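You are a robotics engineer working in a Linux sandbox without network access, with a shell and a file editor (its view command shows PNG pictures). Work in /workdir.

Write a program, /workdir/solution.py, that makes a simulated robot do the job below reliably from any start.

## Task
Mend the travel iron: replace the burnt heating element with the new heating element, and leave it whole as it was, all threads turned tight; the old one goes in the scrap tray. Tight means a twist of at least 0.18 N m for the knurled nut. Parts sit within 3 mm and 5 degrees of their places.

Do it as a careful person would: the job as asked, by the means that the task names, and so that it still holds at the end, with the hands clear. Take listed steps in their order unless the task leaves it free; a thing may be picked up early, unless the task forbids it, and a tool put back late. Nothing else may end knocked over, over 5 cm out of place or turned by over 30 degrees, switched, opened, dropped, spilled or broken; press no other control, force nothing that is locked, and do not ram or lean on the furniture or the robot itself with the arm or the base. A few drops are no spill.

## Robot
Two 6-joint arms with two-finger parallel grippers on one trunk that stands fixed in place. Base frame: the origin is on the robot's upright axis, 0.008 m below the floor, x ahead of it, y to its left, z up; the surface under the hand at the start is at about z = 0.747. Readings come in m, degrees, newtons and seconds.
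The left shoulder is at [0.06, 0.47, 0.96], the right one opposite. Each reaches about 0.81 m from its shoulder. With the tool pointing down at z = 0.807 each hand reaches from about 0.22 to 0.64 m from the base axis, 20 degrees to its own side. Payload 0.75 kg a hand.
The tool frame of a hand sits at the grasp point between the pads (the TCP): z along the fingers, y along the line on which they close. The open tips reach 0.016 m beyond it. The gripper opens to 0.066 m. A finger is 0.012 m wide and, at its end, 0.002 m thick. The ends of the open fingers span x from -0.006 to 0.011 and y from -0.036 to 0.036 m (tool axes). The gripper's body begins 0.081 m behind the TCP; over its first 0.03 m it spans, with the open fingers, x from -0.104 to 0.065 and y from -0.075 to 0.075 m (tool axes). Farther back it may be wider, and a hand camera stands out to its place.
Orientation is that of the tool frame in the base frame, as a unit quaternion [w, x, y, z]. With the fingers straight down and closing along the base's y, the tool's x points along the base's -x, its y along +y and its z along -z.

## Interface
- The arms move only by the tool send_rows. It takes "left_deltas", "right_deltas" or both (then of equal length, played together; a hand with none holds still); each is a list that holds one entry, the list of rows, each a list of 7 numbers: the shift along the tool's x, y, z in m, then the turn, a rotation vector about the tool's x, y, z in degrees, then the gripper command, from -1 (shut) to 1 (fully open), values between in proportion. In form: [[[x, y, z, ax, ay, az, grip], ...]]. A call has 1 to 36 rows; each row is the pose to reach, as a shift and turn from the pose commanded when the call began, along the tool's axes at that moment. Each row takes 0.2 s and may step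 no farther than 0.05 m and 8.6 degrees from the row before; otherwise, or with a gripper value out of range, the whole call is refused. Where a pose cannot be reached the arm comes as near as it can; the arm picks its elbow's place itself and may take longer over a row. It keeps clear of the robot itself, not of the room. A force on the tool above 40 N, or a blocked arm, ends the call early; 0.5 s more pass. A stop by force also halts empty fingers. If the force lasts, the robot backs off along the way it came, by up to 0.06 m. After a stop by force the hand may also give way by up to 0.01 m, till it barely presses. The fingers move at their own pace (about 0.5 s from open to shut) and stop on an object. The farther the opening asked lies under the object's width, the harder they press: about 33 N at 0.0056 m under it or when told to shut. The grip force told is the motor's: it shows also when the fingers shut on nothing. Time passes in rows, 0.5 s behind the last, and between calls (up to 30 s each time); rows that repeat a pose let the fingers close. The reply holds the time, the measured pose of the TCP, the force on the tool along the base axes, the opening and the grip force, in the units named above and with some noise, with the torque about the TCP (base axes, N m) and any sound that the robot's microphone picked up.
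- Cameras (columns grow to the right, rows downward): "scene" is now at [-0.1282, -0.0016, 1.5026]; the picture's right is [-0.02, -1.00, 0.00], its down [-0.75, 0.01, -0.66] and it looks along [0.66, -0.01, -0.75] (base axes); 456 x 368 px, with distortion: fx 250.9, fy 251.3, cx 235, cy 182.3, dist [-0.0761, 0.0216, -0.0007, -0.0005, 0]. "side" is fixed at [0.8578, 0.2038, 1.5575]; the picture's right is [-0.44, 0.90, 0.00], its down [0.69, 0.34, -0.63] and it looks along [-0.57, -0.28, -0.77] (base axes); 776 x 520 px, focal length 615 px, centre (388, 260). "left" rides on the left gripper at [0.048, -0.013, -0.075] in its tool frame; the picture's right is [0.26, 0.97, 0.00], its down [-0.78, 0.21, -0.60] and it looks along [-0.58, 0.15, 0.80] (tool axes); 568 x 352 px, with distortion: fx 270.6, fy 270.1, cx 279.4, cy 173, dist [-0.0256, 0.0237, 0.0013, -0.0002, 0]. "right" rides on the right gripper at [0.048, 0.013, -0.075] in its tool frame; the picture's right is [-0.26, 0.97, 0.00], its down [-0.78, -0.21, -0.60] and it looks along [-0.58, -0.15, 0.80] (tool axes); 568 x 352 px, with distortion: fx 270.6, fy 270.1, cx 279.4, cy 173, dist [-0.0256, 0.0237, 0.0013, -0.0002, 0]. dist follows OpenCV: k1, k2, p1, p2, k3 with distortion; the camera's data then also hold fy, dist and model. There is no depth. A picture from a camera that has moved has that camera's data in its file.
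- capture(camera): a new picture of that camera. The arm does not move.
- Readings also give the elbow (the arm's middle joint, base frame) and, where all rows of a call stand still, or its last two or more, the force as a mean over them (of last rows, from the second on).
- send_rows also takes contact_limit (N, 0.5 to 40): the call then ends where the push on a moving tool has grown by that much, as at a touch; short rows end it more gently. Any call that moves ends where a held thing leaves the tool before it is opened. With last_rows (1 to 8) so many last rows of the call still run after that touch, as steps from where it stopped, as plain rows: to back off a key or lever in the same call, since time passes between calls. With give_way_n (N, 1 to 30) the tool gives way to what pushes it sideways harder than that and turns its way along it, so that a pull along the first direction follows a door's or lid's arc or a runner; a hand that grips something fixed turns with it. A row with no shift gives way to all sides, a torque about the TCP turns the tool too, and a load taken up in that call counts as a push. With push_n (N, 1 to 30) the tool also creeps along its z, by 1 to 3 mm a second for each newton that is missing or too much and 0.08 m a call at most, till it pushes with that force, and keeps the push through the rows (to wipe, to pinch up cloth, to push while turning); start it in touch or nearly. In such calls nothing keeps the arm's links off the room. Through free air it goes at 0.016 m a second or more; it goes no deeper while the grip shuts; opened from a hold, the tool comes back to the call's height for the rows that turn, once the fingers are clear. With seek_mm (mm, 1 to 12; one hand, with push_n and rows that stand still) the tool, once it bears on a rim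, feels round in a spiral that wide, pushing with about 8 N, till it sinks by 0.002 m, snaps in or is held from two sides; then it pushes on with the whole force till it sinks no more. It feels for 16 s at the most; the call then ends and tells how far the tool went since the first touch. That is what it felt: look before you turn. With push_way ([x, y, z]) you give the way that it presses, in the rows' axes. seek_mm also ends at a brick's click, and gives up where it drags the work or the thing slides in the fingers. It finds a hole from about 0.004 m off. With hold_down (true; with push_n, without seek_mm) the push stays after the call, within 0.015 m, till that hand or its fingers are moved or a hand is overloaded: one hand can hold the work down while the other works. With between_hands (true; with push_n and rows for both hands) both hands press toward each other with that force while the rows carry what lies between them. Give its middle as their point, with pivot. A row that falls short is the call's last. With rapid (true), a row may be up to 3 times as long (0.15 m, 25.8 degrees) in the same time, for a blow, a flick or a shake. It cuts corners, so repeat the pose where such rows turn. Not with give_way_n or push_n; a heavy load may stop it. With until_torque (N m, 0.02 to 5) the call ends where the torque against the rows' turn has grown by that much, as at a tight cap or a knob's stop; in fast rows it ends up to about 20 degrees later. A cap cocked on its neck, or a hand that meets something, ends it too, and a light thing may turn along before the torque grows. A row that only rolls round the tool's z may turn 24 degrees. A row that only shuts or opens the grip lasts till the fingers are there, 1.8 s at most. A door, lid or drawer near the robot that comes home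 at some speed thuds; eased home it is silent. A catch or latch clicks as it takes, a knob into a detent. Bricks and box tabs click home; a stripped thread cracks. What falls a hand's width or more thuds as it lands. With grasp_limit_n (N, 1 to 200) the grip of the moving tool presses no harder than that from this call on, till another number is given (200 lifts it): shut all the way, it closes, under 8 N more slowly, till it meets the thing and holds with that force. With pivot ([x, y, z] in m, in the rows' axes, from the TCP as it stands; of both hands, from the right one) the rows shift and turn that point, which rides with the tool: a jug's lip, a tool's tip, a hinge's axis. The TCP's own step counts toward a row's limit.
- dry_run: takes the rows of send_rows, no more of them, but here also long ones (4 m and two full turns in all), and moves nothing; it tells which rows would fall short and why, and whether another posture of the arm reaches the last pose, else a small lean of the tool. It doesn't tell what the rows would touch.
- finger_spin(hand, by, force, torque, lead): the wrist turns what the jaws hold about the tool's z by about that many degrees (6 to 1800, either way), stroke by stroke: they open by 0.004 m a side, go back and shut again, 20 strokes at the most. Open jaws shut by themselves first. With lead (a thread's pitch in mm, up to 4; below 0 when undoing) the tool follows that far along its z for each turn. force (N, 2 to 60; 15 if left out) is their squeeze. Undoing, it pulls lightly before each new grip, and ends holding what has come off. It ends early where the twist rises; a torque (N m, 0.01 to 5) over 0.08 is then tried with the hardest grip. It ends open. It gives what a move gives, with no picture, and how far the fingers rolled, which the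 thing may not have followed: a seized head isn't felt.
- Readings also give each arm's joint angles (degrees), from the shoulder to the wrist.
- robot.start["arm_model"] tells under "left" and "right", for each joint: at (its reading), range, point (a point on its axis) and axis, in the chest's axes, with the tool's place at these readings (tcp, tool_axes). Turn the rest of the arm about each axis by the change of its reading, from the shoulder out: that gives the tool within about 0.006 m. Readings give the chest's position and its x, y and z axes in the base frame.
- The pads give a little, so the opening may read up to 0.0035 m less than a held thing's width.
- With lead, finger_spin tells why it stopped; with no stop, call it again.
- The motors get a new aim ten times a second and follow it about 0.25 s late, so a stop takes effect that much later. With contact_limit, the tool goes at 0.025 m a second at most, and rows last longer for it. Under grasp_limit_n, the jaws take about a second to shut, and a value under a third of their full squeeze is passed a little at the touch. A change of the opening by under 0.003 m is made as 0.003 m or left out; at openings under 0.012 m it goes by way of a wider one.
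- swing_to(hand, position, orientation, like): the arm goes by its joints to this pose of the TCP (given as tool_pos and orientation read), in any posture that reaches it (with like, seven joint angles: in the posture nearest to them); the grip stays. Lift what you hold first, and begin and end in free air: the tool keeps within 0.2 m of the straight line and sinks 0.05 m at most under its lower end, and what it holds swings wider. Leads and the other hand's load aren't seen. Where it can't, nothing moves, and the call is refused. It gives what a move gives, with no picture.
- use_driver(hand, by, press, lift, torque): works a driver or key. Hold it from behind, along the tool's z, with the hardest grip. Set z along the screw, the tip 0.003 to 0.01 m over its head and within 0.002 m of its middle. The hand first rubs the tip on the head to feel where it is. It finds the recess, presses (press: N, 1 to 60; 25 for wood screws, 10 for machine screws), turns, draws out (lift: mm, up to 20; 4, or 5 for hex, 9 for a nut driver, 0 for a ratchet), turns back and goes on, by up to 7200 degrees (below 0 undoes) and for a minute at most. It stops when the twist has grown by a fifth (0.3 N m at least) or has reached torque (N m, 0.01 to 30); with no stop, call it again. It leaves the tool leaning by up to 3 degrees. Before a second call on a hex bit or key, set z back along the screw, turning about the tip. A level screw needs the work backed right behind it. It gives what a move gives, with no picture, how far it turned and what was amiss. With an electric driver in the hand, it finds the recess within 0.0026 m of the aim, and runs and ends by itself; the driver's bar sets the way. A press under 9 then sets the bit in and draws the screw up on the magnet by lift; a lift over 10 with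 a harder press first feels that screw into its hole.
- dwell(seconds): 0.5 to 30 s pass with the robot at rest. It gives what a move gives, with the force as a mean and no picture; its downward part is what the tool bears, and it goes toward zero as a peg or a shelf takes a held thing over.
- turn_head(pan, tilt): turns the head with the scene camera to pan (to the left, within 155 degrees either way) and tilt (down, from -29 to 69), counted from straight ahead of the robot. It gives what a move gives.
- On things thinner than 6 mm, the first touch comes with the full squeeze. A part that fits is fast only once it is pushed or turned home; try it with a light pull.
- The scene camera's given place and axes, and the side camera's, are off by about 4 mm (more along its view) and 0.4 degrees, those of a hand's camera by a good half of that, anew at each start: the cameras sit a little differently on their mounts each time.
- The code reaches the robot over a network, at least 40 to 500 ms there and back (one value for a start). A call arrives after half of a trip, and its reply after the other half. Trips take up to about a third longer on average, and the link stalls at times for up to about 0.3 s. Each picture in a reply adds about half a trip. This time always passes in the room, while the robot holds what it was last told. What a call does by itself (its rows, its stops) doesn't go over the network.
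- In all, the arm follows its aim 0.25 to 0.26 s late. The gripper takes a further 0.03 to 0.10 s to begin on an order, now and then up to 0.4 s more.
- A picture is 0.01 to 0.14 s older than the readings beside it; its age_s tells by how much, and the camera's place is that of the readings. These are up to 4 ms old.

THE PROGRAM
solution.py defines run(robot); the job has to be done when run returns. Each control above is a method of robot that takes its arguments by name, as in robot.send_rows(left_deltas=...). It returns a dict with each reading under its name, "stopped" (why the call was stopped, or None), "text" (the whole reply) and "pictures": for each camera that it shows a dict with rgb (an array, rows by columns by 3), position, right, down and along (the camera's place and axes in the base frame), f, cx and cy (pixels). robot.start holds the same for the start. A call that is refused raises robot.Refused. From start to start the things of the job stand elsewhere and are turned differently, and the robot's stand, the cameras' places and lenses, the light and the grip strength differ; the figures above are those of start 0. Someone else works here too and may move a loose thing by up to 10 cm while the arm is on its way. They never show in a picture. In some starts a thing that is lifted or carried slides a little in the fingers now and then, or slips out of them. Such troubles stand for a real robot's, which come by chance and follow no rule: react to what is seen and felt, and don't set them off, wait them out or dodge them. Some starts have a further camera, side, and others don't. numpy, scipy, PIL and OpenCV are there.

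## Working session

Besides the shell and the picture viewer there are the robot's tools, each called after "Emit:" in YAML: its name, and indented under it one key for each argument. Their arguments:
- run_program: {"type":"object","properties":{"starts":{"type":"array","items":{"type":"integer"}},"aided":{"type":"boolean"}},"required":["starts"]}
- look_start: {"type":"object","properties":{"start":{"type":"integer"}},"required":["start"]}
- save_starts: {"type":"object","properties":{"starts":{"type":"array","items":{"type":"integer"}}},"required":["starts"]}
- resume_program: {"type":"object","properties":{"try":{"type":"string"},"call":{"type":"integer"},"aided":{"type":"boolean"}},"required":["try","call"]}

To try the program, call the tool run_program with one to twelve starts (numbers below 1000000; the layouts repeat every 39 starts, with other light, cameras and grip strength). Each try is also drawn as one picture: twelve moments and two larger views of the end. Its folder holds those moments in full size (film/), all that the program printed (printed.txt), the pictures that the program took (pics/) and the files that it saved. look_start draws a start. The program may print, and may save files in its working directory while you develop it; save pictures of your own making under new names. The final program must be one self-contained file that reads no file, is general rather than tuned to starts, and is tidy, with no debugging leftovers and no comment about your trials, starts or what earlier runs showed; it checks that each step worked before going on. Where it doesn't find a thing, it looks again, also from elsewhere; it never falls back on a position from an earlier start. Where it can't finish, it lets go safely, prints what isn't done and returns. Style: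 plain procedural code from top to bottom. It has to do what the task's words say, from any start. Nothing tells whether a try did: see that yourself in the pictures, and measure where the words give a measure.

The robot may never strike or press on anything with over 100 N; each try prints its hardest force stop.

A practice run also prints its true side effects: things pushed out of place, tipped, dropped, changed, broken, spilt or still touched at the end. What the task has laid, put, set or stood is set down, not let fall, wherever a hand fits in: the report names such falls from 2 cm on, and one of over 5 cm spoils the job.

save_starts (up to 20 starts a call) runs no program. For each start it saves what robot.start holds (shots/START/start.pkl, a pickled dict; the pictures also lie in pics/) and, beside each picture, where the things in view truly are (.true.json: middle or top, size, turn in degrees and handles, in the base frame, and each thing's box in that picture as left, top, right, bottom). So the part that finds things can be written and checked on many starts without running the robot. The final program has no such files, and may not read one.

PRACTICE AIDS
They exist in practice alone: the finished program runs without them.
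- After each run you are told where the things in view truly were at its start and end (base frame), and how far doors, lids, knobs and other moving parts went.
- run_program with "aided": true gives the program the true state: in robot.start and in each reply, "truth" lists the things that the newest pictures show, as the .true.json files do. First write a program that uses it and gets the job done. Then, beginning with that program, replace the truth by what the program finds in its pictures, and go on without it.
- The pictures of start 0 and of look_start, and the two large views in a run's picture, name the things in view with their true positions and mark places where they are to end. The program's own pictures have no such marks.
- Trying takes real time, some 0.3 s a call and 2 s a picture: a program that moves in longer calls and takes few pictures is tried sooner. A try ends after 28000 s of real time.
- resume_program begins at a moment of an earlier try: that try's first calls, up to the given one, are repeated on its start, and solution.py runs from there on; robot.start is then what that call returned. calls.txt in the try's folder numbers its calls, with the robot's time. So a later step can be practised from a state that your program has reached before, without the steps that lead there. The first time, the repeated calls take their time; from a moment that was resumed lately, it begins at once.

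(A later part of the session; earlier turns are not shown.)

Emit:
run_program:
  starts: [29,30,31,32,33,34,35,36,37,38]
  aided: true

```text
start 29: the program ran to its end; ended at 1375 s after 596 calls; force stops 0; side effects: none; picture: runs/035_start29/film.png
truly, at the start (base frame, m): travel iron sole plate middle [0.405, 0.073, 0.771], turned -71.0 degrees; new heating element middle [0.55, -0.293, 0.762], turned 39.0 degrees; travel iron hood middle [0.405, 0.073, 0.771], turned -71.0 degrees; knurled nut middle [0.4, 0.09, 0.793], turned 170.0 degrees; travel iron handle middle [0.401, 0.085, 0.818], turned -71.0 degrees; scrap top [0.315, 0.287, 0.747], turned -92.0 degrees; scrap tray middle [0.315, 0.287, 0.748], turned -92.0 degrees; spares tray middle [0.467, -0.26, 0.749], turned -51.0 degrees
truly, at the end (base frame, m): travel iron sole plate middle [0.399, 0.081, 0.771], turned -72.0 degrees; new heating element middle [0.398, 0.085, 0.761], turned -72.0 degrees; travel iron hood middle [0.399, 0.08, 0.771], turned -72.0 degrees; knurled nut middle [0.394, 0.097, 0.791], turned 44.0 degrees; travel iron handle middle [0.395, 0.093, 0.818], turned -72.0 degrees; burnt heating element middle [0.312, 0.285, 0.754], turned -92.0 degrees; scrap top [0.315, 0.287, 0.747], turned -92.0 degrees; small orange t-shirt middle [0.484, 0.623, 0.776], its own corners (two of the hem, then the upper outer ends) [[0.407, 0.59, 0.748], [0.469, 0.623, 0.747], [0.551, 0.531, 0.747], [0.412, 0.682, 0.747]], the middle of its top edge [0.565, 0.614, 0.751], 19% lying open; ironing tub middle [0.569, 0.63, 0.781], turned -77.0 degrees; scrap tray middle [0.315, 0.287, 0.748], turned -92.0 degrees; small orange t-shirt middle [0.655, 0.647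, 0.777], its own corners (two of the hem, then the upper outer ends) [[0.629, 0.632, 0.747], [0.656, 0.629, 0.747], [0.737, 0.579, 0.747], [0.621, 0.742, 0.747]], the middle of its top edge [0.691, 0.685, 0.748], 20% lying open
The nut is tight: 0.35 N m at the wrist.
The iron is mended.

start 30: the program ran to its end; ended at 1673 s after 712 calls; force stops 0; side effects: none; picture: runs/035_start30/film.png
truly, at the start (base frame, m): travel iron sole plate middle [0.406, -0.132, 0.765], turned -125.0 degrees; new heating element middle [0.244, -0.299, 0.755], turned 180.0 degrees; travel iron hood middle [0.406, -0.132, 0.765], turned -125.0 degrees; knurled nut middle [0.416, -0.117, 0.787], turned 162.0 degrees; travel iron handle middle [0.413, -0.121, 0.814], turned -125.0 degrees; scrap top [0.455, 0.16, 0.74], turned -146.0 degrees; scrap tray middle [0.455, 0.16, 0.741], turned -146.0 degrees; spares tray middle [0.156, -0.335, 0.741], turned -130.0 degrees
truly, at the end (base frame, m): travel iron sole plate middle [0.403, -0.139, 0.765], turned -126.0 degrees; new heating element middle [0.406, -0.135, 0.754], turned -126.0 degrees; travel iron hood middle [0.403, -0.139, 0.765], turned -126.0 degrees; knurled nut middle [0.414, -0.124, 0.786], turned -32.0 degrees; travel iron handle middle [0.411, -0.128, 0.814], turned -126.0 degrees; burnt heating element middle [0.456, 0.164, 0.748], turned 33.0 degrees; scrap top [0.454, 0.16, 0.74], turned -146.0 degrees; spares tray middle [0.156, -0.335, 0.741], turned -130.0 degrees
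While fitting the new element: the right arm can't get to [ 0.4 -0.1  0.8]
While fitting the new element: stopped in row 8 (right hand): the held thing left the tool; the commanded pose is now the measured one
The nut is tight: 0.42 N m at the wrist.
The iron is mended.

start 31: the program ran to its end; ended at 1412 s after 615 calls; force stops 0; side effects: none; picture: runs/035_start31/film.png
truly, at the start (base frame, m): travel iron sole plate middle [0.322, 0.102, 0.772], turned -60.0 degrees; new heating element middle [0.429, -0.094, 0.765], turned -59.0 degrees; travel iron hood middle [0.322, 0.102, 0.773], turned -60.0 degrees; knurled nut middle [0.313, 0.116, 0.793], turned 49.0 degrees; travel iron handle middle [0.316, 0.112, 0.817], turned -60.0 degrees; scrap top [0.27, 0.401, 0.75], turned -90.0 degrees; scrap tray middle [0.27, 0.401, 0.751], turned -90.0 degrees; spares tray middle [0.434, -0.135, 0.752], turned -96.0 degrees; small orange t-shirt middle [0.421, 0.744, 0.78], its own corners (two of the hem, then the upper outer ends) [[0.344, 0.711, 0.751], [0.406, 0.744, 0.75], [0.488, 0.652, 0.75], [0.349, 0.803, 0.75]], the middle of its top edge [0.502, 0.735, 0.754], 20% lying open
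truly, at the end (base frame, m): travel iron sole plate middle [0.313, 0.107, 0.772], turned -63.0 degrees; new heating element middle [0.311, 0.111, 0.763], turned -63.0 degrees; travel iron hood middle [0.313, 0.106, 0.773], turned -63.0 degrees; knurled nut middle [0.305, 0.122, 0.792], turned 42.0 degrees; travel iron handle middle [0.307, 0.118, 0.817], turned -63.0 degrees; burnt heating element middle [0.27, 0.398, 0.757], turned -90.0 degrees; scrap top [0.27, 0.401, 0.75], turned -90.0 degrees; small orange t-shirt middle [0.421, 0.744, 0.78], its own corners (two of the hem, then the upper outer ends) [[0.344, 0.711, 0.751], [0.406, 0.744, 0.75], [0.488, 0.652, 0.75], [0.349, 0.803, 0.75]], the middle of its top edge [0.502, 0.735, 0.754], 20% lying open; scrap tray middle [0.27, 0.401, 0.751], turned -90.0 degrees; ironing tub middle [0.506, 0.751, 0.787], turned -77.0 degrees; small orange t-shirt middle [0.592, 0.768, 0.78], its own corners (two of the hem, then the upper outer ends) [[0.565, 0.753, 0.75], [0.593, 0.751, 0.75], [0.674, 0.7, 0.75], [0.557, 0.863, 0.75]], the middle of its top edge [0.628, 0.806, 0.751], 20% lying open
The nut is tight: 0.52 N m at the wrist.
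The iron is mended.

start 32: the program ran to its end; ended at 1402 s after 690 calls; force stops 0; side effects: none; picture: runs/035_start32/film.png
truly, at the start (base frame, m): travel iron sole plate middle [0.489, -0.077, 0.76], turned -80.0 degrees; new heating element middle [0.411, -0.302, 0.753], turned 149.0 degrees; travel iron hood middle [0.489, -0.077, 0.761], turned -80.0 degrees; knurled nut middle [0.487, -0.061, 0.78], turned -93.0 degrees; travel iron handle middle [0.487, -0.065, 0.803], turned -80.0 degrees; scrap top [0.434, 0.151, 0.74], turned -103.0 degrees; scrap tray middle [0.434, 0.151, 0.74], turned -103.0 degrees; spares tray middle [0.384, -0.313, 0.741], turned -98.0 degrees
truly, at the end (base frame, m): travel iron sole plate middle [0.49, -0.077, 0.76], turned -81.0 degrees; new heating element middle [0.49, -0.073, 0.751], turned -81.0 degrees; travel iron hood middle [0.49, -0.077, 0.761], turned -81.0 degrees; knurled nut middle [0.488, -0.062, 0.779], turned 130.0 degrees; travel iron handle middle [0.488, -0.066, 0.803], turned -81.0 degrees; burnt heating element middle [0.431, 0.149, 0.746], turned -103.0 degrees; scrap top [0.433, 0.151, 0.74], turned -103.0 degrees; spares tray middle [0.384, -0.313, 0.741], turned -98.0 degrees; small orange t-shirt middle [0.603, 0.526, 0.769], its own corners (two of the hem, then the upper outer ends) [[0.52, 0.516, 0.74], [0.589, 0.53, 0.739], [0.642, 0.419, 0.739], [0.551, 0.603, 0.739]], the middle of its top edge [0.678, 0.494, 0.743], 20% lying open
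The nut is tight: 0.36 N m at the wrist.
The iron is mended.

start 33: the program ran to its end; ended at 1325 s after 617 calls; force stops 0; side effects: none; picture: runs/035_start33/film.png
truly, at the start (base frame, m): travel iron sole plate middle [0.413, -0.016, 0.763], turned -103.0 degrees; new heating element middle [0.415, -0.363, 0.753], turned 70.0 degrees; travel iron hood middle [0.413, -0.016, 0.763], turned -103.0 degrees; knurled nut middle [0.417, 0.001, 0.786], turned -173.0 degrees; travel iron handle middle [0.416, -0.003, 0.813], turned -103.0 degrees; scrap top [0.391, 0.25, 0.738], turned -77.0 degrees; scrap tray middle [0.391, 0.25, 0.738], turned -77.0 degrees; spares tray middle [0.45, -0.313, 0.739], turned -112.0 degrees
truly, at the end (base frame, m): travel iron sole plate middle [0.411, -0.02, 0.763], turned -103.0 degrees; new heating element middle [0.413, -0.015, 0.752], turned -103.0 degrees; travel iron hood middle [0.411, -0.02, 0.763], turned -103.0 degrees; knurled nut middle [0.415, -0.002, 0.784], turned -130.0 degrees; travel iron handle middle [0.414, -0.007, 0.813], turned -103.0 degrees; burnt heating element middle [0.388, 0.248, 0.745], turned -78.0 degrees; scrap top [0.391, 0.25, 0.738], turned -77.0 degrees; small orange t-shirt middle [0.489, 0.61, 0.768], its own corners (two of the hem, then the upper outer ends) [[0.41, 0.583, 0.739], [0.474, 0.611, 0.738], [0.549, 0.513, 0.737], [0.422, 0.674, 0.737]], the middle of its top edge [0.569, 0.595, 0.741], 20% lying open; ironing tub middle [0.574, 0.61, 0.774], turned -81.0 degrees; spares tray middle [0.45, -0.313, 0.739], turned -112.0 degrees; small orange t-shirt middle [0.662, 0.622, 0.768], its own corners (two of the hem, then the upper outer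 ends) [[0.634, 0.609, 0.738], [0.661, 0.604, 0.737], [0.738, 0.548, 0.737], [0.634, 0.719, 0.738]], the middle of its top edge [0.7, 0.657, 0.738], 20% lying open; scrap tray middle [0.391, 0.25, 0.738], turned -77.0 degrees
The nut is tight: 0.43 N m at the wrist.
The iron is mended.

start 34: the program ran to its end; ended at 930 s after 446 calls; force stops 0; side effects: none; picture: runs/035_start34/film.png
truly, at the start (base frame, m): travel iron sole plate middle [0.335, -0.008, 0.76], turned -149.0 degrees; new heating element middle [0.31, -0.314, 0.754], turned -74.0 degrees; travel iron hood middle [0.335, -0.008, 0.761], turned -149.0 degrees; knurled nut middle [0.349, 0.0, 0.78], turned -68.0 degrees; travel iron handle middle [0.345, -0.002, 0.803], turned -149.0 degrees; scrap top [0.298, 0.208, 0.74], turned -88.0 degrees; scrap tray middle [0.298, 0.208, 0.74], turned -88.0 degrees; spares tray middle [0.288, -0.36, 0.741], turned -91.0 degrees
truly, at the end (base frame, m): travel iron sole plate middle [0.332, -0.008, 0.76], turned -150.0 degrees; new heating element middle [0.31, -0.314, 0.754], turned -74.0 degrees; travel iron hood middle [0.403, -0.214, 0.75], turned 120.0 degrees; knurled nut middle [0.345, 0.344, 0.74], turned 62.0 degrees; travel iron handle middle [0.419, 0.254, 0.764], turned 100.0 degrees; burnt heating element middle [0.295, 0.208, 0.746], turned 92.0 degrees; scrap top [0.298, 0.208, 0.74], turned -88.0 degrees; spares tray middle [0.288, -0.36, 0.741], turned -91.0 degrees; small orange t-shirt middle [0.549, 0.494, 0.769], its own corners (two of the hem, then the upper outer ends) [[0.466, 0.487, 0.74], [0.535, 0.499, 0.739], [0.585, 0.386, 0.739], [0.499, 0.573, 0.739]], the middle of its top edge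 [0.623, 0.461, 0.743], 20% lying open; ironing tub middle [0.632, 0.475, 0.771], turned -95.0 degrees
While fitting the new element: the fingers met something on their way to the new element
While fitting the new element: the fingers met something on their way to the new element
While fitting the new element: the fingers met something on their way to the new element
While fitting the new element: the fingers met something on their way to the new element
While fitting the new element: the fingers met something on their way to the new element
While fitting the new element: the fingers met something on their way to the new element
While fitting the new element: the fingers met something on their way to the new element
Not done: fitting the new element; fitting the hood; starting the nut on its thread; turning the nut tight; pressing the handle home

start 35: the program ran to its end; ended at 1300 s after 586 calls; force stops 0; side effects: none; picture: runs/035_start35/film.png
truly, at the start (base frame, m): travel iron sole plate middle [0.426, 0.026, 0.775], turned -109.0 degrees; new heating element middle [0.354, -0.173, 0.766], turned -145.0 degrees; travel iron hood middle [0.426, 0.026, 0.776], turned -109.0 degrees; knurled nut middle [0.431, 0.041, 0.795], turned 77.0 degrees; travel iron handle middle [0.43, 0.037, 0.818], turned -109.0 degrees; scrap top [0.373, 0.266, 0.755], turned -64.0 degrees; scrap tray middle [0.373, 0.266, 0.756], turned -64.0 degrees; spares tray middle [0.403, -0.275, 0.756], turned -86.0 degrees
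truly, at the end (base frame, m): travel iron sole plate middle [0.43, 0.022, 0.775], turned -109.0 degrees; new heating element middle [0.431, 0.027, 0.766], turned -109.0 degrees; travel iron hood middle [0.43, 0.022, 0.775], turned -109.0 degrees; knurled nut middle [0.435, 0.037, 0.794], turned -17.0 degrees; travel iron handle middle [0.434, 0.033, 0.818], turned -109.0 degrees; burnt heating element middle [0.376, 0.262, 0.761], turned -64.0 degrees; scrap top [0.376, 0.267, 0.755], turned -64.0 degrees; small orange t-shirt middle [0.531, 0.596, 0.784], its own corners (two of the hem, then the upper outer ends) [[0.449, 0.578, 0.755], [0.516, 0.598, 0.754], [0.58, 0.493, 0.753], [0.47, 0.667, 0.753]], the middle of its top edge [0.608, 0.572, 0.757], 20% lying open; ironing tub middle [0.615, 0.587, 0.787], turned -88.0 degrees; spares tray middle [0.403, -0.275, 0.756], turned -86.0 degrees; scrap tray middle [0.376, 0.267, 0.756], turned -64.0 degrees
The nut is tight: 0.39 N m at the wrist.
The iron is mended.

start 36: the program ran to its end; ended at 1498 s after 686 calls; force stops 0; side effects: none; picture: runs/035_start36/film.png
truly, at the start (base frame, m): travel iron sole plate middle [0.482, 0.089, 0.768], turned -134.0 degrees; new heating element middle [0.398, -0.217, 0.759], turned -84.0 degrees; travel iron hood middle [0.482, 0.089, 0.769], turned -134.0 degrees; knurled nut middle [0.495, 0.102, 0.789], turned -134.0 degrees; travel iron handle middle [0.491, 0.098, 0.817], turned -134.0 degrees; scrap top [0.428, 0.445, 0.744], turned -126.0 degrees; spares tray middle [0.427, -0.188, 0.745], turned -95.0 degrees; scrap tray middle [0.428, 0.445, 0.745], turned -126.0 degrees
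truly, at the end (base frame, m): travel iron sole plate middle [0.485, 0.088, 0.768], turned -136.0 degrees; new heating element middle [0.489, 0.092, 0.758], turned -136.0 degrees; travel iron hood middle [0.485, 0.088, 0.769], turned -136.0 degrees; knurled nut middle [0.498, 0.101, 0.789], turned -158.0 degrees; travel iron handle middle [0.495, 0.097, 0.817], turned -136.0 degrees; burnt heating element middle [0.426, 0.447, 0.751], turned -126.0 degrees; scrap top [0.428, 0.445, 0.744], turned -126.0 degrees; scrap tray middle [0.428, 0.445, 0.745], turned -126.0 degrees; small orange t-shirt middle [0.561, 0.723, 0.773], its own corners (two of the hem, then the upper outer ends) [[0.479, 0.705, 0.745], [0.546, 0.726, 0.744], [0.61, 0.62, 0.743], [0.501, 0.795, 0.743]], the middle of its top edge [0.638, 0.699, 0.747], 20% lying open
While fitting the new element: the fingers met something on their way to the new element
The nut is tight: 0.37 N m at the wrist.
The iron is mended.

start 37: the program ran to its end; ended at 1506 s after 795 calls; force stops 0; side effects: none; picture: runs/035_start37/film.png
truly, at the start (base frame, m): travel iron sole plate middle [0.499, -0.074, 0.777], turned -18.0 degrees; new heating element middle [0.532, -0.242, 0.77], turned 64.0 degrees; travel iron hood middle [0.499, -0.074, 0.778], turned -18.0 degrees; knurled nut middle [0.484, -0.069, 0.798], turned 56.0 degrees; travel iron handle middle [0.488, -0.071, 0.822], turned -18.0 degrees; scrap top [0.542, 0.226, 0.756], turned -64.0 degrees; scrap tray middle [0.542, 0.226, 0.757], turned -64.0 degrees; spares tray middle [0.596, -0.273, 0.757], turned -91.0 degrees
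truly, at the end (base frame, m): travel iron sole plate middle [0.499, -0.084, 0.777], turned -20.0 degrees; new heating element middle [0.495, -0.083, 0.768], turned -20.0 degrees; travel iron hood middle [0.498, -0.084, 0.778], turned -20.0 degrees; knurled nut middle [0.483, -0.079, 0.797], turned 97.0 degrees; travel iron handle middle [0.487, -0.08, 0.822], turned -20.0 degrees; burnt heating element middle [0.544, 0.225, 0.763], turned 115.0 degrees; scrap top [0.542, 0.226, 0.756], turned -64.0 degrees
The nut is tight: 0.46 N m at the wrist.
The iron is mended.

start 38: the program ran to its end; ended at 870 s after 383 calls; force stops 0; side effects: none; picture: runs/035_start38/film.png
truly, at the start (base frame, m): travel iron sole plate middle [0.324, 0.049, 0.767], turned -129.0 degrees; new heating element middle [0.26, -0.185, 0.756], turned -101.0 degrees; travel iron hood middle [0.324, 0.049, 0.768], turned -129.0 degrees; knurled nut middle [0.335, 0.063, 0.789], turned 85.0 degrees; travel iron handle middle [0.332, 0.059, 0.816], turned -129.0 degrees; scrap top [0.472, 0.273, 0.743], turned -91.0 degrees; spares tray middle [0.317, -0.243, 0.745], turned -101.0 degrees; scrap tray middle [0.472, 0.273, 0.744], turned -91.0 degrees; small orange t-shirt middle [0.678, 0.575, 0.772], its own corners (two of the hem, then the upper outer ends) [[0.594, 0.579, 0.744], [0.664, 0.582, 0.743], [0.7, 0.464, 0.742], [0.638, 0.66, 0.742]], the middle of its top edge [0.747, 0.533, 0.746], 20% lying open
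truly, at the end (base frame, m): travel iron sole plate middle [0.325, 0.047, 0.767], turned -125.0 degrees; new heating element middle [0.26, -0.185, 0.756], turned -101.0 degrees; travel iron hood middle [0.451, -0.171, 0.761], turned -42.0 degrees; knurled nut middle [0.278, 0.31, 0.744], turned 169.0 degrees; travel iron handle middle [0.35, 0.269, 0.771], turned 79.0 degrees; burnt heating element middle [0.468, 0.282, 0.75], turned -91.0 degrees; scrap top [0.472, 0.273, 0.743], turned -91.0 degrees; spares tray middle [0.317, -0.243, 0.745], turned -101.0 degrees; small orange t-shirt middle [0.678, 0.575, 0.772], its own corners (two of the hem, then the upper outer ends) [[0.594, 0.579, 0.744], [0.664, 0.582, 0.743], [0.7, 0.464, 0.742], [0.638, 0.66, 0.742]], the middle of its top edge [0.747, 0.533, 0.746], 20% lying open
While lifting the hood off: stopped in row 5 (left hand): the held thing left the tool; the commanded pose is now the measured one
While lifting the hood off: the fingers met something on their way to the hood
While fitting the new element: there is no way to carry the new element
While fitting the new element: there is no way to carry the new element
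While fitting the new element: there is no way to carry the new element
While fitting the new element: there is no way to carry the new element
While fitting the new element: there is no way to carry the new element
While fitting the new element: there is no way to carry the new element
While fitting the new element: there is no way to carry the new element
Not done: fitting the new element; fitting the hood; starting the nut on its thread; turning the nut tight; pressing the handle home
```

```bash
cd /workdir && wc -l src/* solution.py && cat src/g_planning.py
```

```text
   100 src/a_geometry.py
    62 src/b_mesh.py
    76 src/c_models.py
   155 src/d_vision.py
   182 src/e_arms.py
   171 src/f_seeing.py
   226 src/g_planning.py
   357 src/h_handling.py
   164 src/i_finding.py
    88 src/j_job.py
  1661 solution.py
  3242 total
# ---------------------------------------------------------------- planning

DOWN = turn("y", 180)
LOWEST, HIGHEST = np.array([[-60, -60, 28, -140, 14, -166], [110, 67.5, 165, 140, 120, 166]])
# Balls that cover the open hand: x, y, z and radius in the tool's frame.
HAND = np.array([(4, 35, 4, 8), (4, -35, 4, 8), (2, 42, -20, 16), (2, -42, -20, 16), (0, 50, -55, 26),
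                 (0, -50, -55, 26), (48, 0, -85, 25), (0, 42, -112, 38), (0, -42, -112, 38), (-72, 0, -112, 36),
                 (0, 0, -150, 45), (0, 0, -200, 50)]) / 1000
# Where the fingertips take each part (x, z), and what the opening then reads.
GRIPS = {"handle": (0.0045, 0.081, 0.022), "nut": (0, 0.0415, 0.0245), "hood": (0.014, 0.0305, 0.0316),
         "burnt element": (0.011, 0.009, 0.0553), "new element": (0.011, 0.009, 0.0553)}


def nearest_arm(cell, point):
    return min(cell.arms, key=lambda arm: length(point[:2] - shoulder_of(arm)[:2]))


def other_arm(cell, arm):
    return cell.arms[arm is cell.arms[0]]


def in_reach(arm, pose):
    joints = joints_for(arm.hand, pose)
    return ((joints > LOWEST) & (joints < HIGHEST)).all() and all(length(joints - bad) > 20 for bad in arm.barred)


def cloud(cell, name, pose):
    """Points all over a part."""
    model = MODELS[name]
    return apply(pose @ scaled(cell.size), np.vstack([model.points, model.points[model.faces].mean(1)])[::3])


def obstacles(cell, but=()):
    """What stands on the table, as points to look up."""
    carried = [arm.held for arm in cell.arms]
    return cKDTree(np.vstack([cell.clutter] + [cloud(cell, name, pose) for name, pose in cell.poses.items()
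                                               if name not in but and name not in carried]))


def hand_balls(pose, opening):
    inward = np.sign(HAND[:, 1]) * (HAND[:, 2] > -0.06) * (WIDEST - opening) / 2
    return apply(pose, HAND[:, :3] - np.outer(inward, [0, 1, 0])), HAND[:, 3]


def room_from_robot(points):
    """Distance from the beam that carries the robot's shoulders, and from their columns."""
    columns = np.hypot(points[:, 0] - SHOULDER[0], np.abs(points[:, 1]) + SHOULDER[1]) - 0.09
    return np.minimum(np.maximum(points[:, 0] - 0.175, points[:, 2] - 0.835), columns)


def room_for_hand(cell, things, pose, opening=WIDEST):
    """The hand's least distance from the things, the table and the beam."""
    balls, radius = hand_balls(pose, opening)
    table = np.where(radius > 0.02, balls[:, 2] - cell.table, 1)
    return (np.min([things.query(balls)[0], room_from_robot(balls), table], 0) - radius).min()


def travel(cell, arm, pose):
    """Go to the pose, as high over the things as the hand and its load need."""
    if arm.jolted:
        renew_aim(arm)
    start, things = meant(arm), obstacles(cell)
    load = cloud(cell, arm.held, arm.hold)[::3] if arm.held else apply(TIPS, HAND[:2, :3])
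    for level in np.arange(min(start[2, 3], pose[2, 3]), 2, 0.015):
        ends = [raised(end, max(0, level - end[2, 3])) for end in (start, pose)]
        if level > cell.table + 0.2 or all(
                min(room_for_hand(cell, things, step), things.query(apply(step, load))[0].min(),
                    apply(step, load)[:, 2].min() - cell.table) > 0.022
                for step in between(arm.hand, *ends, np.linspace(0, 1, 25))):
            break
    glide(arm, *ends, pose, pace=0.02 if arm.held else 0.027)
    renew_aim(arm)
    check_arrival(arm, pose, 0.02)


def go_home(cell, arm):
    """Take the arm aside, out of the other's way and out of the head's view."""
    home = MIRROR[arm.hand] @ shift(0.3, -0.58, 1.03) @ turn("z", -25) @ DOWN @ MIRROR[arm.hand]
    if length(gap(where(arm), home)[:3]) > 0.03:
        travel(cell, arm, home)


def vantage(cell, arm, point, distance, spin):
    """A pose from which the hand's camera sees the point, with the wrist rolled as near to spin as can be."""
    seen = apply(arm.mount, [0, -0.1 * distance, distance])
    outward = turn("z", bearing(point - shoulder_of(arm)))
    things, choices = obstacles(cell), []
    for lean in range(0, 60, 10):
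        for yaw in range(0, 360, 15):
            pose = shift(*point) @ outward @ turn("y", -lean) @ turn("z", yaw) @ DOWN @ shift(*-seen)
            if in_reach(arm, pose) and room_for_hand(cell, things, pose) > 0.022:
                hidden = room_from_robot(np.linspace((pose @ arm.mount)[:3, 3], point - [0.07, 0, 0], 30)).min() < 0
                choices.append((abs(spin_of(arm, pose) - spin) + 3 * lean + 200 * hidden, pose))
    if not choices and distance < 0.45:
        return vantage(cell, arm, point, distance + 0.03, spin)
    if not choices:
        raise Trouble(f"the {arm.hand} hand can't get a view of {point.round(2)}")
    return min(choices, key=lambda choice: choice[0])[1]


def opening_for(cell, name):
    return min(GRIPS[name][2] * cell.size + 0.02, WIDEST)


def grasps(cell, name):
    """Poses of the tool in the part's frame, the upright ones first."""
    x, z, _ = np.array(GRIPS[name]) * cell.size
    tips = [shift(x, 0, z) @ turn("y", lean) for lean in (0, 12, -12, 24, -24, 36, -36)]
    if name == "nut":
        tips = [turn("z", spin) @ tip for tip in tips[:5] for spin in range(0, 180, 30)]
    if name == "handle":
        tips += [shift(x, 0, 0.094 * cell.size) @ turn("x", side * lean) @ shift(0, 0, -depth)
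                 for lean, depth in ((18, 0.013), (45, 0.008), (70, 0.004), (110, 0.004), (145, 0.008))
                 for side in (1, -1)]
    return [tip @ turn("z", spin) @ DOWN @ inverse(TIPS) for tip in tips for spin in (0, 180)]


def hover(pose):
    """The pose over a grasp from which the hand's camera sees the whole part."""
    return raised(pose, 0.055) @ shift(0.03, 0, 0)


def strain(arm, pose):
    """How awkward a pose is: leaning, near the wrist's stop or at arm's length."""
    joints = joints_for(arm.hand, pose)
    return tilt_of(pose @ TIPS @ DOWN) + abs(joints[5]) / 20 + 2 * max(0, 55 - joints[2])


def ways_to_grasp(cell, things, name, place, among):
    """Those (arm, grasp) pairs that work with the part at this place."""
    def works(arm, pose):
        return (tilt_of(pose @ DOWN) < 75 and in_reach(arm, pose) and in_reach(arm, hover(pose))
                and room_for_hand(cell, things, pose, opening_for(cell, name)) > 0.004)

    return [(arm, grasp) for arm, grasp in among if works(arm, place @ grasp)]


def free_places(cell, name, near, face):
    """Poses in which the part would lie on bare table, clear of all else, the roomiest and nearest first."""
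    own = cloud(cell, name, lying(cell, name, np.zeros(2), face))[::4]
    parts = cKDTree(np.vstack([cloud(cell, *part) for part in cell.poses.items() if part[0] != name])[:, :2])
    spots = cell.bare[np.argsort(length(cell.bare - near[:2]))[:900]]
    for margin in (0.055, 0.04, 0.025):
        for spot in spots[(parts.query(spots)[0] > margin) & (cell.taken.query(spots)[0] > margin / 2)]:
            for yaw in range(0, 360, 20):
                ground = apply(turn("z", yaw), own)[:, :2] + spot
                if cell.taken.query(ground)[0].min() > margin / 2 and parts.query(ground)[0].min() > margin:
                    yield lying(cell, name, spot, turn("z", yaw) @ face)


def parking_place(cell, arm, name, grasp):
    """A place for the part on bare table, well within the arm's reach."""
    things, iron = obstacles(cell), cell.poses["sole"][:3, 3]
    for face in FACES[name]:
        for place in free_places(cell, name, (iron + shoulder_of(arm) + [0.33, 0, 0]) / 2, face):
            if (0.23 < length(place[:2, 3] - shoulder_of(arm)[:2]) < 0.56
                    and ways_to_grasp(cell, things, name, place, [(arm, grasp)])):
                return place
    raise Trouble(f"there is no room to put the {name} down")


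def plan_move(cell, name, goals):
    """The arm, grasp and place for carrying the part to one of the goals, or else to a stop on the way.

    A part that lies askew is first set down squarely.
    """
    start, things = cell.poses[name], obstacles(cell, but=cell.stack + [name])
    every = [(arm, grasp) for arm in cell.arms for grasp in grasps(cell, name)]
    square = [(arm, grasp) for arm, grasp in every if tilt_of(grasp @ DOWN) < (2 if name == "nut" else 40)]
    first = ways_to_grasp(cell, things if name in cell.stack else obstacles(cell, but=[name]), name, start, every)
    last = [way for goal in goals for way in ways_to_grasp(cell, things, name, goal, square)]

    def moves(place, onward):
        return [Record(arm=arm, grasp=grasp, place=place, cost=strain(arm, start @ grasp) + strain(arm, place @ grasp) + onward)
                for arm, grasp in ways_to_grasp(cell, things, name, place, first)]

    found = [move for goal in goals for move in moves(goal, 0)
             if tilt_of(start) < 4 and any(move.grasp is grasp for _, grasp in last)]
    for face in FACES[name]:
        if any(move.cost < 40 for move in found):
            break
        for place in islice(free_places(cell, name, np.array([0.33, 0.0]), face), 0, 6000, 5):
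            onward = [strain(arm, place @ grasp) + min(strain(arm, goal @ grasp) for goal in goals)
                      for arm, grasp in ways_to_grasp(cell, things, name, place, last)]
            found += moves(place, 20 + min(onward, default=300))
            if len(found) > 400:
                break
    if not found:
        raise Trouble(f"there is no way to carry the {name}")
    return min(found, key=lambda move: move.cost)


def way_out(arm, pose):
    """Poses by which a hand leaves the iron toward its own shoulder."""
    back = np.append((shoulder_of(arm) - pose[:3, 3])[:2], 0)
    clear = raised(pose @ shift(0, 0, -0.04), 0.012)
    return [raised(pose, 0.012), clear] + [shift(*back / length(back) * far) @ raised(clear, far / 3) for far in (0.05, 0.12)]


def plan_pull(cell):
    """The arm and grasp for the handle, and the other hand's pose for pressing on the hood, in the iron's frame."""
    iron, things, choices = cell.poses["sole"], obstacles(cell, but=cell.stack[:3]), []
    worker = nearest_arm(cell, iron[:3, 3])
    helper = other_arm(cell, worker)
    pulls = ways_to_grasp(cell, obstacles(cell, cell.stack), "handle", iron, [(worker, g) for g in grasps(cell, "handle")])
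    outward = bearing(iron[:3, 3] - shoulder_of(helper))
    for (x, y, penalty), veer, lean, spin in product(
            ((0.083, 0, 5), (0.01, 0.029, 0), (0.01, -0.029, 0), (-0.055, 0.028, 10), (-0.055, -0.028, 10)),
            (0, 20, -20, 40, -40), (25, 35, 45, 55, 62), (0, 90, 180, 270)):
        pose = (shift(*apply(iron, np.array([x, y, 0.034]) * cell.size)) @ turn("z", outward + veer)
                @ turn("y", -lean) @ turn("z", spin) @ DOWN @ inverse(TIPS))
        path = [pose] + way_out(helper, pose)
        if all(in_reach(helper, step) and room_for_hand(cell, things, step, 0.008) > 0.005 for step in path):
            balls = np.array([hand_balls(step, 0.008)[0] for step in path])
            for _, grasp in pulls:
                apart = min((length(balls[:, :, None] - hand_balls(raised(iron @ grasp, height), 0.025)[0])
                             - HAND[:, 3] - HAND[:, 3:]).min() for height in (0, 0.03))
                choices.append((penalty + abs(veer) / 4 + strain(helper, pose) / 2 + strain(worker, iron @ grasp)
                                + 100 * length(pose[:3, 3] - shoulder_of(helper)) + 2000 * max(0, 0.025 - apart),
                                grasp, inverse(iron) @ pose))
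                LOGP(choices[-1][0], x, y, veer, lean, spin, round(apart * 1e3), round(tilt_of(grasp @ DOWN)))
    if not choices:
        raise Trouble("the hands can't both reach the iron")
    return worker, *min(choices, key=lambda choice: choice[0])[1:]
```

```bash
cd /workdir && cat src/h_handling.py
```

```text
# ---------------------------------------------------------------- handling

# How high over its seat a part is when it meets the pins' tips.
ENTRY = {"burnt element": 0.045, "new element": 0.045, "hood": 0.029, "nut": 0.015, "handle": 0.0135}
SNUG, TIGHT = 0.12, 0.29  # N m; tight is 0.18 and a margin for the friction in the wrist.
SWING = 150  # How far the wrist rolls to either side of its middle.


def go_to(cell, arm, pose):
    """Go to the pose with the other arm out of the way; an empty hand opens."""
    go_home(cell, other_arm(cell, arm))
    if not arm.held:
        arm.grip = WIDEST
    travel(cell, arm, pose)


def look_from(cell, arm, pose, name):
    go_to(cell, arm, pose)
    locate(cell, arm, name)


def look_at(cell, arm, name, spin):
    look_from(cell, arm, vantage(cell, arm, middle_of(cell, name), 0.22, spin), name)


def touch_table(cell, arm):
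    """Set the fingertips on bare table. Gives the joints' readings there."""
    grasp = grasps(cell, "nut")[0]
    pose = parking_place(cell, arm, "nut", grasp) @ grasp
    go_to(cell, arm, raised(pose, 0.05))
    arm.grip = 0.013
    glide(arm, raised(pose, 0.006), pace=0.005)
    touched, joints = touch_down(arm, 0.026), arm.joints
    glide(arm, raised(pose, 0.05), pace=0.01)
    if not touched:
        raise Trouble("the fingers don't find the table")
    return joints


def calibrate(cell, name):
    """Learn the arms' errors and the iron's size: with each hand, look at it from all sides and touch the table."""
    sightings, worker = [], nearest_arm(cell, middle_of(cell, name))
    for arm in (other_arm(cell, worker), worker):
        views = []
        for distance, spin in ((0.3, -40), (0.22, -130), (0.2, 0), (0.22, 130), (0.3, 50)):
            go_to(cell, arm, vantage(cell, arm, middle_of(cell, "nut"), distance, spin))
            views.append(hand_view(arm))
            pose = recognise(cell, views[-1], cell.stack)
            if pose is None:
                raise lose(cell, name, "the iron is not where it was")
            cell.poses.update(dict.fromkeys(cell.stack, pose))
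            sightings.append((arm, arm.joints, inverse(views[-1].pose @ scaled(cell.size)) @ pose @ scaled(cell.size)))
        fit_mount(arm, views)
    fit_offsets(cell, sightings, [])
    map_table(cell, head_view(cell))
    fit_offsets(cell, sightings, [(arm, touch_table(cell, arm)) for arm in cell.arms])


def grips(cell, arm, name, within):
    return abs(arm.opening - GRIPS[name][2] * cell.size) < within


def close_on(cell, arm, name):
    """Shut the fingers on a part. They push it to their middle; the tall handle tips rather than slides."""
    arm.heard = ""
    set_grip(arm, 0)
    if not grips(cell, arm, name, 0.004):
        raise lose(cell, name, f"the fingers missed the {name}")
    hold = inverse(where(arm)) @ cell.poses[name]
    off = apply(hold, np.array([GRIPS[name][0], 0, GRIPS[name][1] + 0.01]) * cell.size)[1]
    arm.hold = turn("x", -np.degrees(off / 0.055) * (name == "handle")) @ shift(0, -off, 0) @ hold


def take_hold(cell, arm, name, grasp):
    """Close the fingers on a part, after a last look at it."""
    def tool(height):
        return raised(cell.poses[name] @ grasp, height)

    look_from(cell, arm, hover(tool(0)), name)
    arm.grip = opening_for(cell, name)
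    glide(arm, tool(0.03), pace=0.012)
    home_in(arm, tool(0.018), 0.001)
    if touch_down(arm, 0.018) and gap(tool(0), where(arm))[2] > 0.008:
        raise lose(cell, name, f"the fingers met something on their way to the {name}")
    close_on(cell, arm, name)


def lift(cell, arm, name):
    """Lift the part in the fingers clear of the table or the pins."""
    height = 0.03
    if name in cell.stack:
        cell.stack.remove(name)
        height = ENTRY[name] * cell.size + 0.015 - height_over_seat(cell, arm)
    arm.held = name
    glide(arm, raised(meant(arm), height), pace=0.005)
    see_load(cell, arm)


def height_over_seat(cell, arm):
    return (inverse(cell.poses["sole"]) @ where(arm) @ arm.hold)[2, 3]


def let_go(cell, arm):
    if arm.held:
        cell.poses[arm.held], arm.held = where(arm) @ arm.hold, None
    start = raised(meant(arm), gap(meant(arm), where(arm))[2])
    set_grip(arm, min(arm.opening + 0.02, WIDEST))
    glide(arm, raised(start @ shift(0, 0, -0.025), 0.002), raised(start @ shift(0, 0, -0.03), 0.03), pace=0.01)
    set_grip(arm, WIDEST)


def set_down(cell, arm, place):
    """Lower the held part till its place bears it, and see where it has come to lie."""
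    name = arm.held
    travel(cell, arm, raised(place, 0.025) @ inverse(arm.hold))
    see_load(cell, arm)
    glide(arm, *[raised(place, height) @ inverse(arm.hold) for height in (0.015, 0.004)], pace=0.004)
    touch_down(arm, 0.014)
    let_go(cell, arm)
    locate(cell, arm, name)


def park(cell, arm):
    set_down(cell, arm, parking_place(cell, arm, arm.held, inverse(arm.hold)))


def pick_up(cell, name, move):
    take_hold(cell, move.arm, name, move.grasp)
    lift(cell, move.arm, name)


def bring_in_reach(cell, name, goals):
    """Change hands on the table till one arm can carry the part to one of the goals. Gives that last move."""
    for _ in range(4):
        move = plan_move(cell, name, goals)
        if any(move.place is goal for goal in goals):
            return move
        pick_up(cell, name, move)
        set_down(cell, move.arm, move.place)
    raise Trouble(f"the {name} doesn't get within reach")


def pull_handle(cell):
    """Pull the handle off its pins while the other hand holds the iron down."""
    worker, grasp, press = plan_pull(cell)
    helper = other_arm(cell, worker)
    take_hold(cell, worker, "handle", grasp)
    start, spot = meant(worker), cell.poses["sole"] @ press
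    path = way_out(helper, spot)
    helper.grip = 0.008
    travel(cell, helper, path[-1])
    try:
        glide(helper, *path[-2::-1], spot, pace=0.012)
        for pull in range(4, 33, 4):
            glide(helper, spot, push=helper.push + 3 * (helper.force[2] < min(pull + 8, 24)))
            glide(worker, raised(start, 0.003), push=-pull)
            if "pop" in worker.heard or height_over_seat(cell, worker) > 0.007:
                lift(cell, worker, "handle")
                return worker
        raise Trouble("the handle doesn't come off")
    finally:
        glide(worker, meant(worker))
        glide(helper, spot)
        glide(helper, *path, pace=0.015)
        helper.grip = WIDEST
        go_home(cell, helper)


def over_stud(cell, arm, height, spin):
    """The tool's pose for a nut that high above its seat, spin degrees clockwise from the wrist's middle."""
    nut, grasp = raised(cell.poses["sole"], height), grasps(cell, "nut")[0]
    return nut @ turn("z", spin_of(arm, nut @ grasp) - spin) @ grasp


def go_to_nut(cell, spin):
    arm = nearest_arm(cell, middle_of(cell, "nut"))
    look_from(cell, arm, over_stud(cell, arm, 0.06, spin), "sole")
    arm.grip = opening_for(cell, "nut")
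    glide(arm, over_stud(cell, arm, 0.028, spin), pace=0.012)
    return arm


def grip_nut(cell, arm, spin):
    """With the open fingers over the nut, wind the wrist back and take a new grip. Gives the nut's height."""
    roll(arm, spin - spin_of(arm, meant(arm)), 23, np.eye(4))
    height = height_on_pins(cell, arm, "nut")
    home_in(arm, over_stud(cell, arm, max(height, 0.003), spin), 0.001)
    close_on(cell, arm, "nut")
    glide(arm, meant(arm), push=4)
    return height


def leave_nut(cell, arm):
    if arm.push:
        glide(arm, meant(arm))
    set_grip(arm, opening_for(cell, "nut"))
    glide(arm, raised(meant(arm), 0.02))
    renew_aim(arm)


def undo_nut(cell):
    """Unscrew the nut stroke by stroke, till it follows a light pull."""
    arm = go_to_nut(cell, SWING)
    for _ in range(16):
        height = grip_nut(cell, arm, SWING)
        roll(arm, -15, 1.5)
        roll(arm, 15 - 2 * SWING)
        TRUE('nut', 'hood')
        if height > 0.0045:
            start, level = meant(arm), where(arm)[2, 3]
            glide(arm, raised(start, 0.008), pace=0.004)
            LOG('pull', height * 1e3, (where(arm)[2, 3] - level) * 1e3)
            if where(arm)[2, 3] > level + 0.004:
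                lift(cell, arm, "nut")
                return arm
            glide(arm, start)
        leave_nut(cell, arm)
    raise Trouble("the nut doesn't come off")


def take_off(cell, name):
    if name in cell.stack and name != "hood":
        return park(cell, pull_handle(cell) if name == "handle" else undo_nut(cell))
    move = bring_in_reach(cell, name, [cell.poses["sole"]])
    pick_up(cell, name, move)
    park(cell, move.arm)


def in_tray(cell, name):
    find_tray(cell)
    return (np.abs(apply(inverse(cell.tray), middle_of(cell, name))) < [0.045, 0.035, 0.02]).all()


def scrap(cell, name):
    if in_tray(cell, name):
        return
    foot = shift(-MIDDLES[name][0] * cell.size, 0, -0.012 * cell.size)
    move = bring_in_reach(cell, name, [cell.tray @ turn("z", spin) @ foot for spin in (0, 180)])
    pick_up(cell, name, move)
    set_down(cell, move.arm, move.place)
    if not in_tray(cell, name):
        raise Trouble(f"the {name} has missed the scrap tray")


def over_seat(cell, arm, height):
    """The tool's pose that holds its part so high above the seat."""
    return cell.poses["sole"] @ shift(0, 0, height) @ inverse(arm.hold)


def enter_pins(cell, arm):
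    """Lower the held part till the pins are in its holes, trying round about while it rests on their tips.

    Gives the trim with which it went in.
    """
    entry = ENTRY[arm.held] * cell.size
    for attempt in range(4 if arm.held == "handle" else 8):
        travel(cell, arm, over_seat(cell, arm, entry + 0.02))
        view = locate(cell, arm, "sole") if arm.held == "nut" else see_load(cell, arm)
        if not view.shows_load:
            raise Trouble(f"the {arm.held} has slid in the fingers")
        cell.probes += 1
        aside = shift(*turn("z", 137 * cell.probes)[:3, 0] * 0.0014 * np.sqrt(attempt))
        trim = home_in(arm, aside @ over_seat(cell, arm, entry + 0.005), 0.0006)
        TRUE(arm.held, 'hood')
        pose = nudged(aside @ over_seat(cell, arm, entry - 0.004), trim)
        glide(arm, pose, pace=0.002)
        LOG('touched', round(entry * 1e3, 1), to_step(inverse(cell.poses["sole"]) @ where(arm) @ arm.hold) * MM)
        if entry < 0.02:
            glide(arm, raised(pose, -0.002), push=6)
        else:
            touch_down(arm, 0.004)
        LOG('entered', arm.held, attempt, round(entry * 1e3, 1), to_step(inverse(cell.poses["sole"]) @ where(arm) @ arm.hold) * MM)
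        TRUE(arm.held, 'hood')
        height = height_over_seat(cell, arm)
        glide(arm, nudged(aside @ over_seat(cell, arm, height), trim), push=arm.push / 2)
        if height < entry - 0.0045:
            return trim
    raise Trouble(f"the {arm.held} doesn't go on")


def press_home(arm, pose):
    """Press harder and harder, till the fit snaps or the arm's force limit is near."""
    for push in range(6, 40, 3):
        glide(arm, pose, push=push)
        if "snap" in arm.heard or length(arm.force) > 35:
            break
    glide(arm, pose)
    if "snap" not in arm.heard:
        raise Trouble(f"the {arm.held} doesn't snap home")


def put_on(cell, name):
    """Put a part on the iron's pins, unless it is on them already."""
    if name in cell.stack:
        return
    move = bring_in_reach(cell, name, [cell.poses["sole"]])
    arm, seated = move.arm, move.place @ move.grasp
    look_from(cell, arm, hover(seated), "sole")
    pick_up(cell, name, move)
    if name == "nut":
        arm.hold = arm.hold @ turn("z", -SWING - spin_of(arm, seated))
    trim = enter_pins(cell, arm)
    if name == "nut":
        roll(arm, 2 * SWING, until_torque=SNUG)
    elif name == "handle":
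        press_home(arm, nudged(over_seat(cell, arm, 0.001), trim))
    else:
        glide(arm, nudged(over_seat(cell, arm, 0.007), trim), pace=0.003)
        touch_down(arm, 0.011)
    height = height_over_seat(cell, arm)
    LOG('height', name, height * 1e3)
    if height > 0.012:
        raise Trouble(f"the {name} doesn't reach its seat")
    let_go(cell, arm)
    cell.stack.append(name)
    cell.poses[name] = raised(cell.poses["sole"], height if name == "nut" else 0)
    if height_on_pins(cell, arm, name) > (0.012 if name == "nut" else 0.004):
        cell.stack.remove(name)
        raise Trouble(f"the {name} is not down on its seat")
    TRUE(name, 'hood')


def wring(arm):
    """Turn the snug nut on by small steps, till it is well tight or the pads slide. Gives the highest torque."""
    glide(arm, meant(arm), push=7)
    torques = [0]
    for _ in range(22):
        roll(arm, 2, 1)
        TRUE('nut', 'hood')
        torques.append(arm.moment[2])
        if min(torques[-2:]) > TIGHT + 0.05:
            break
    return np.convolve(torques, [0.5, 0.5]).max()


def tighten(cell, name):
    """Run the nut down and turn it tight. Where it binds before it is down, turn it back."""
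    put_on(cell, name)
    arm, snug = go_to_nut(cell, -SWING), False
    for _ in range(24):
        down = grip_nut(cell, arm, -SWING) < 0.003
        torque = 0
        if snug and down:
            LOG('CASE wring')
            torque = wring(arm)
            snug = torque > SNUG + 0.04
        else:
            snug = bool(roll(arm, 2 * SWING, until_torque=SNUG))
            TRUE(name, 'hood')
        if snug and not down:
            roll(arm, -SWING - spin_of(arm, meant(arm)))
        leave_nut(cell, arm)
        if torque > TIGHT:
            return print(f"The nut is tight: {torque:.2f} N m at the wrist.")
    raise Trouble("the nut doesn't get tight")
```

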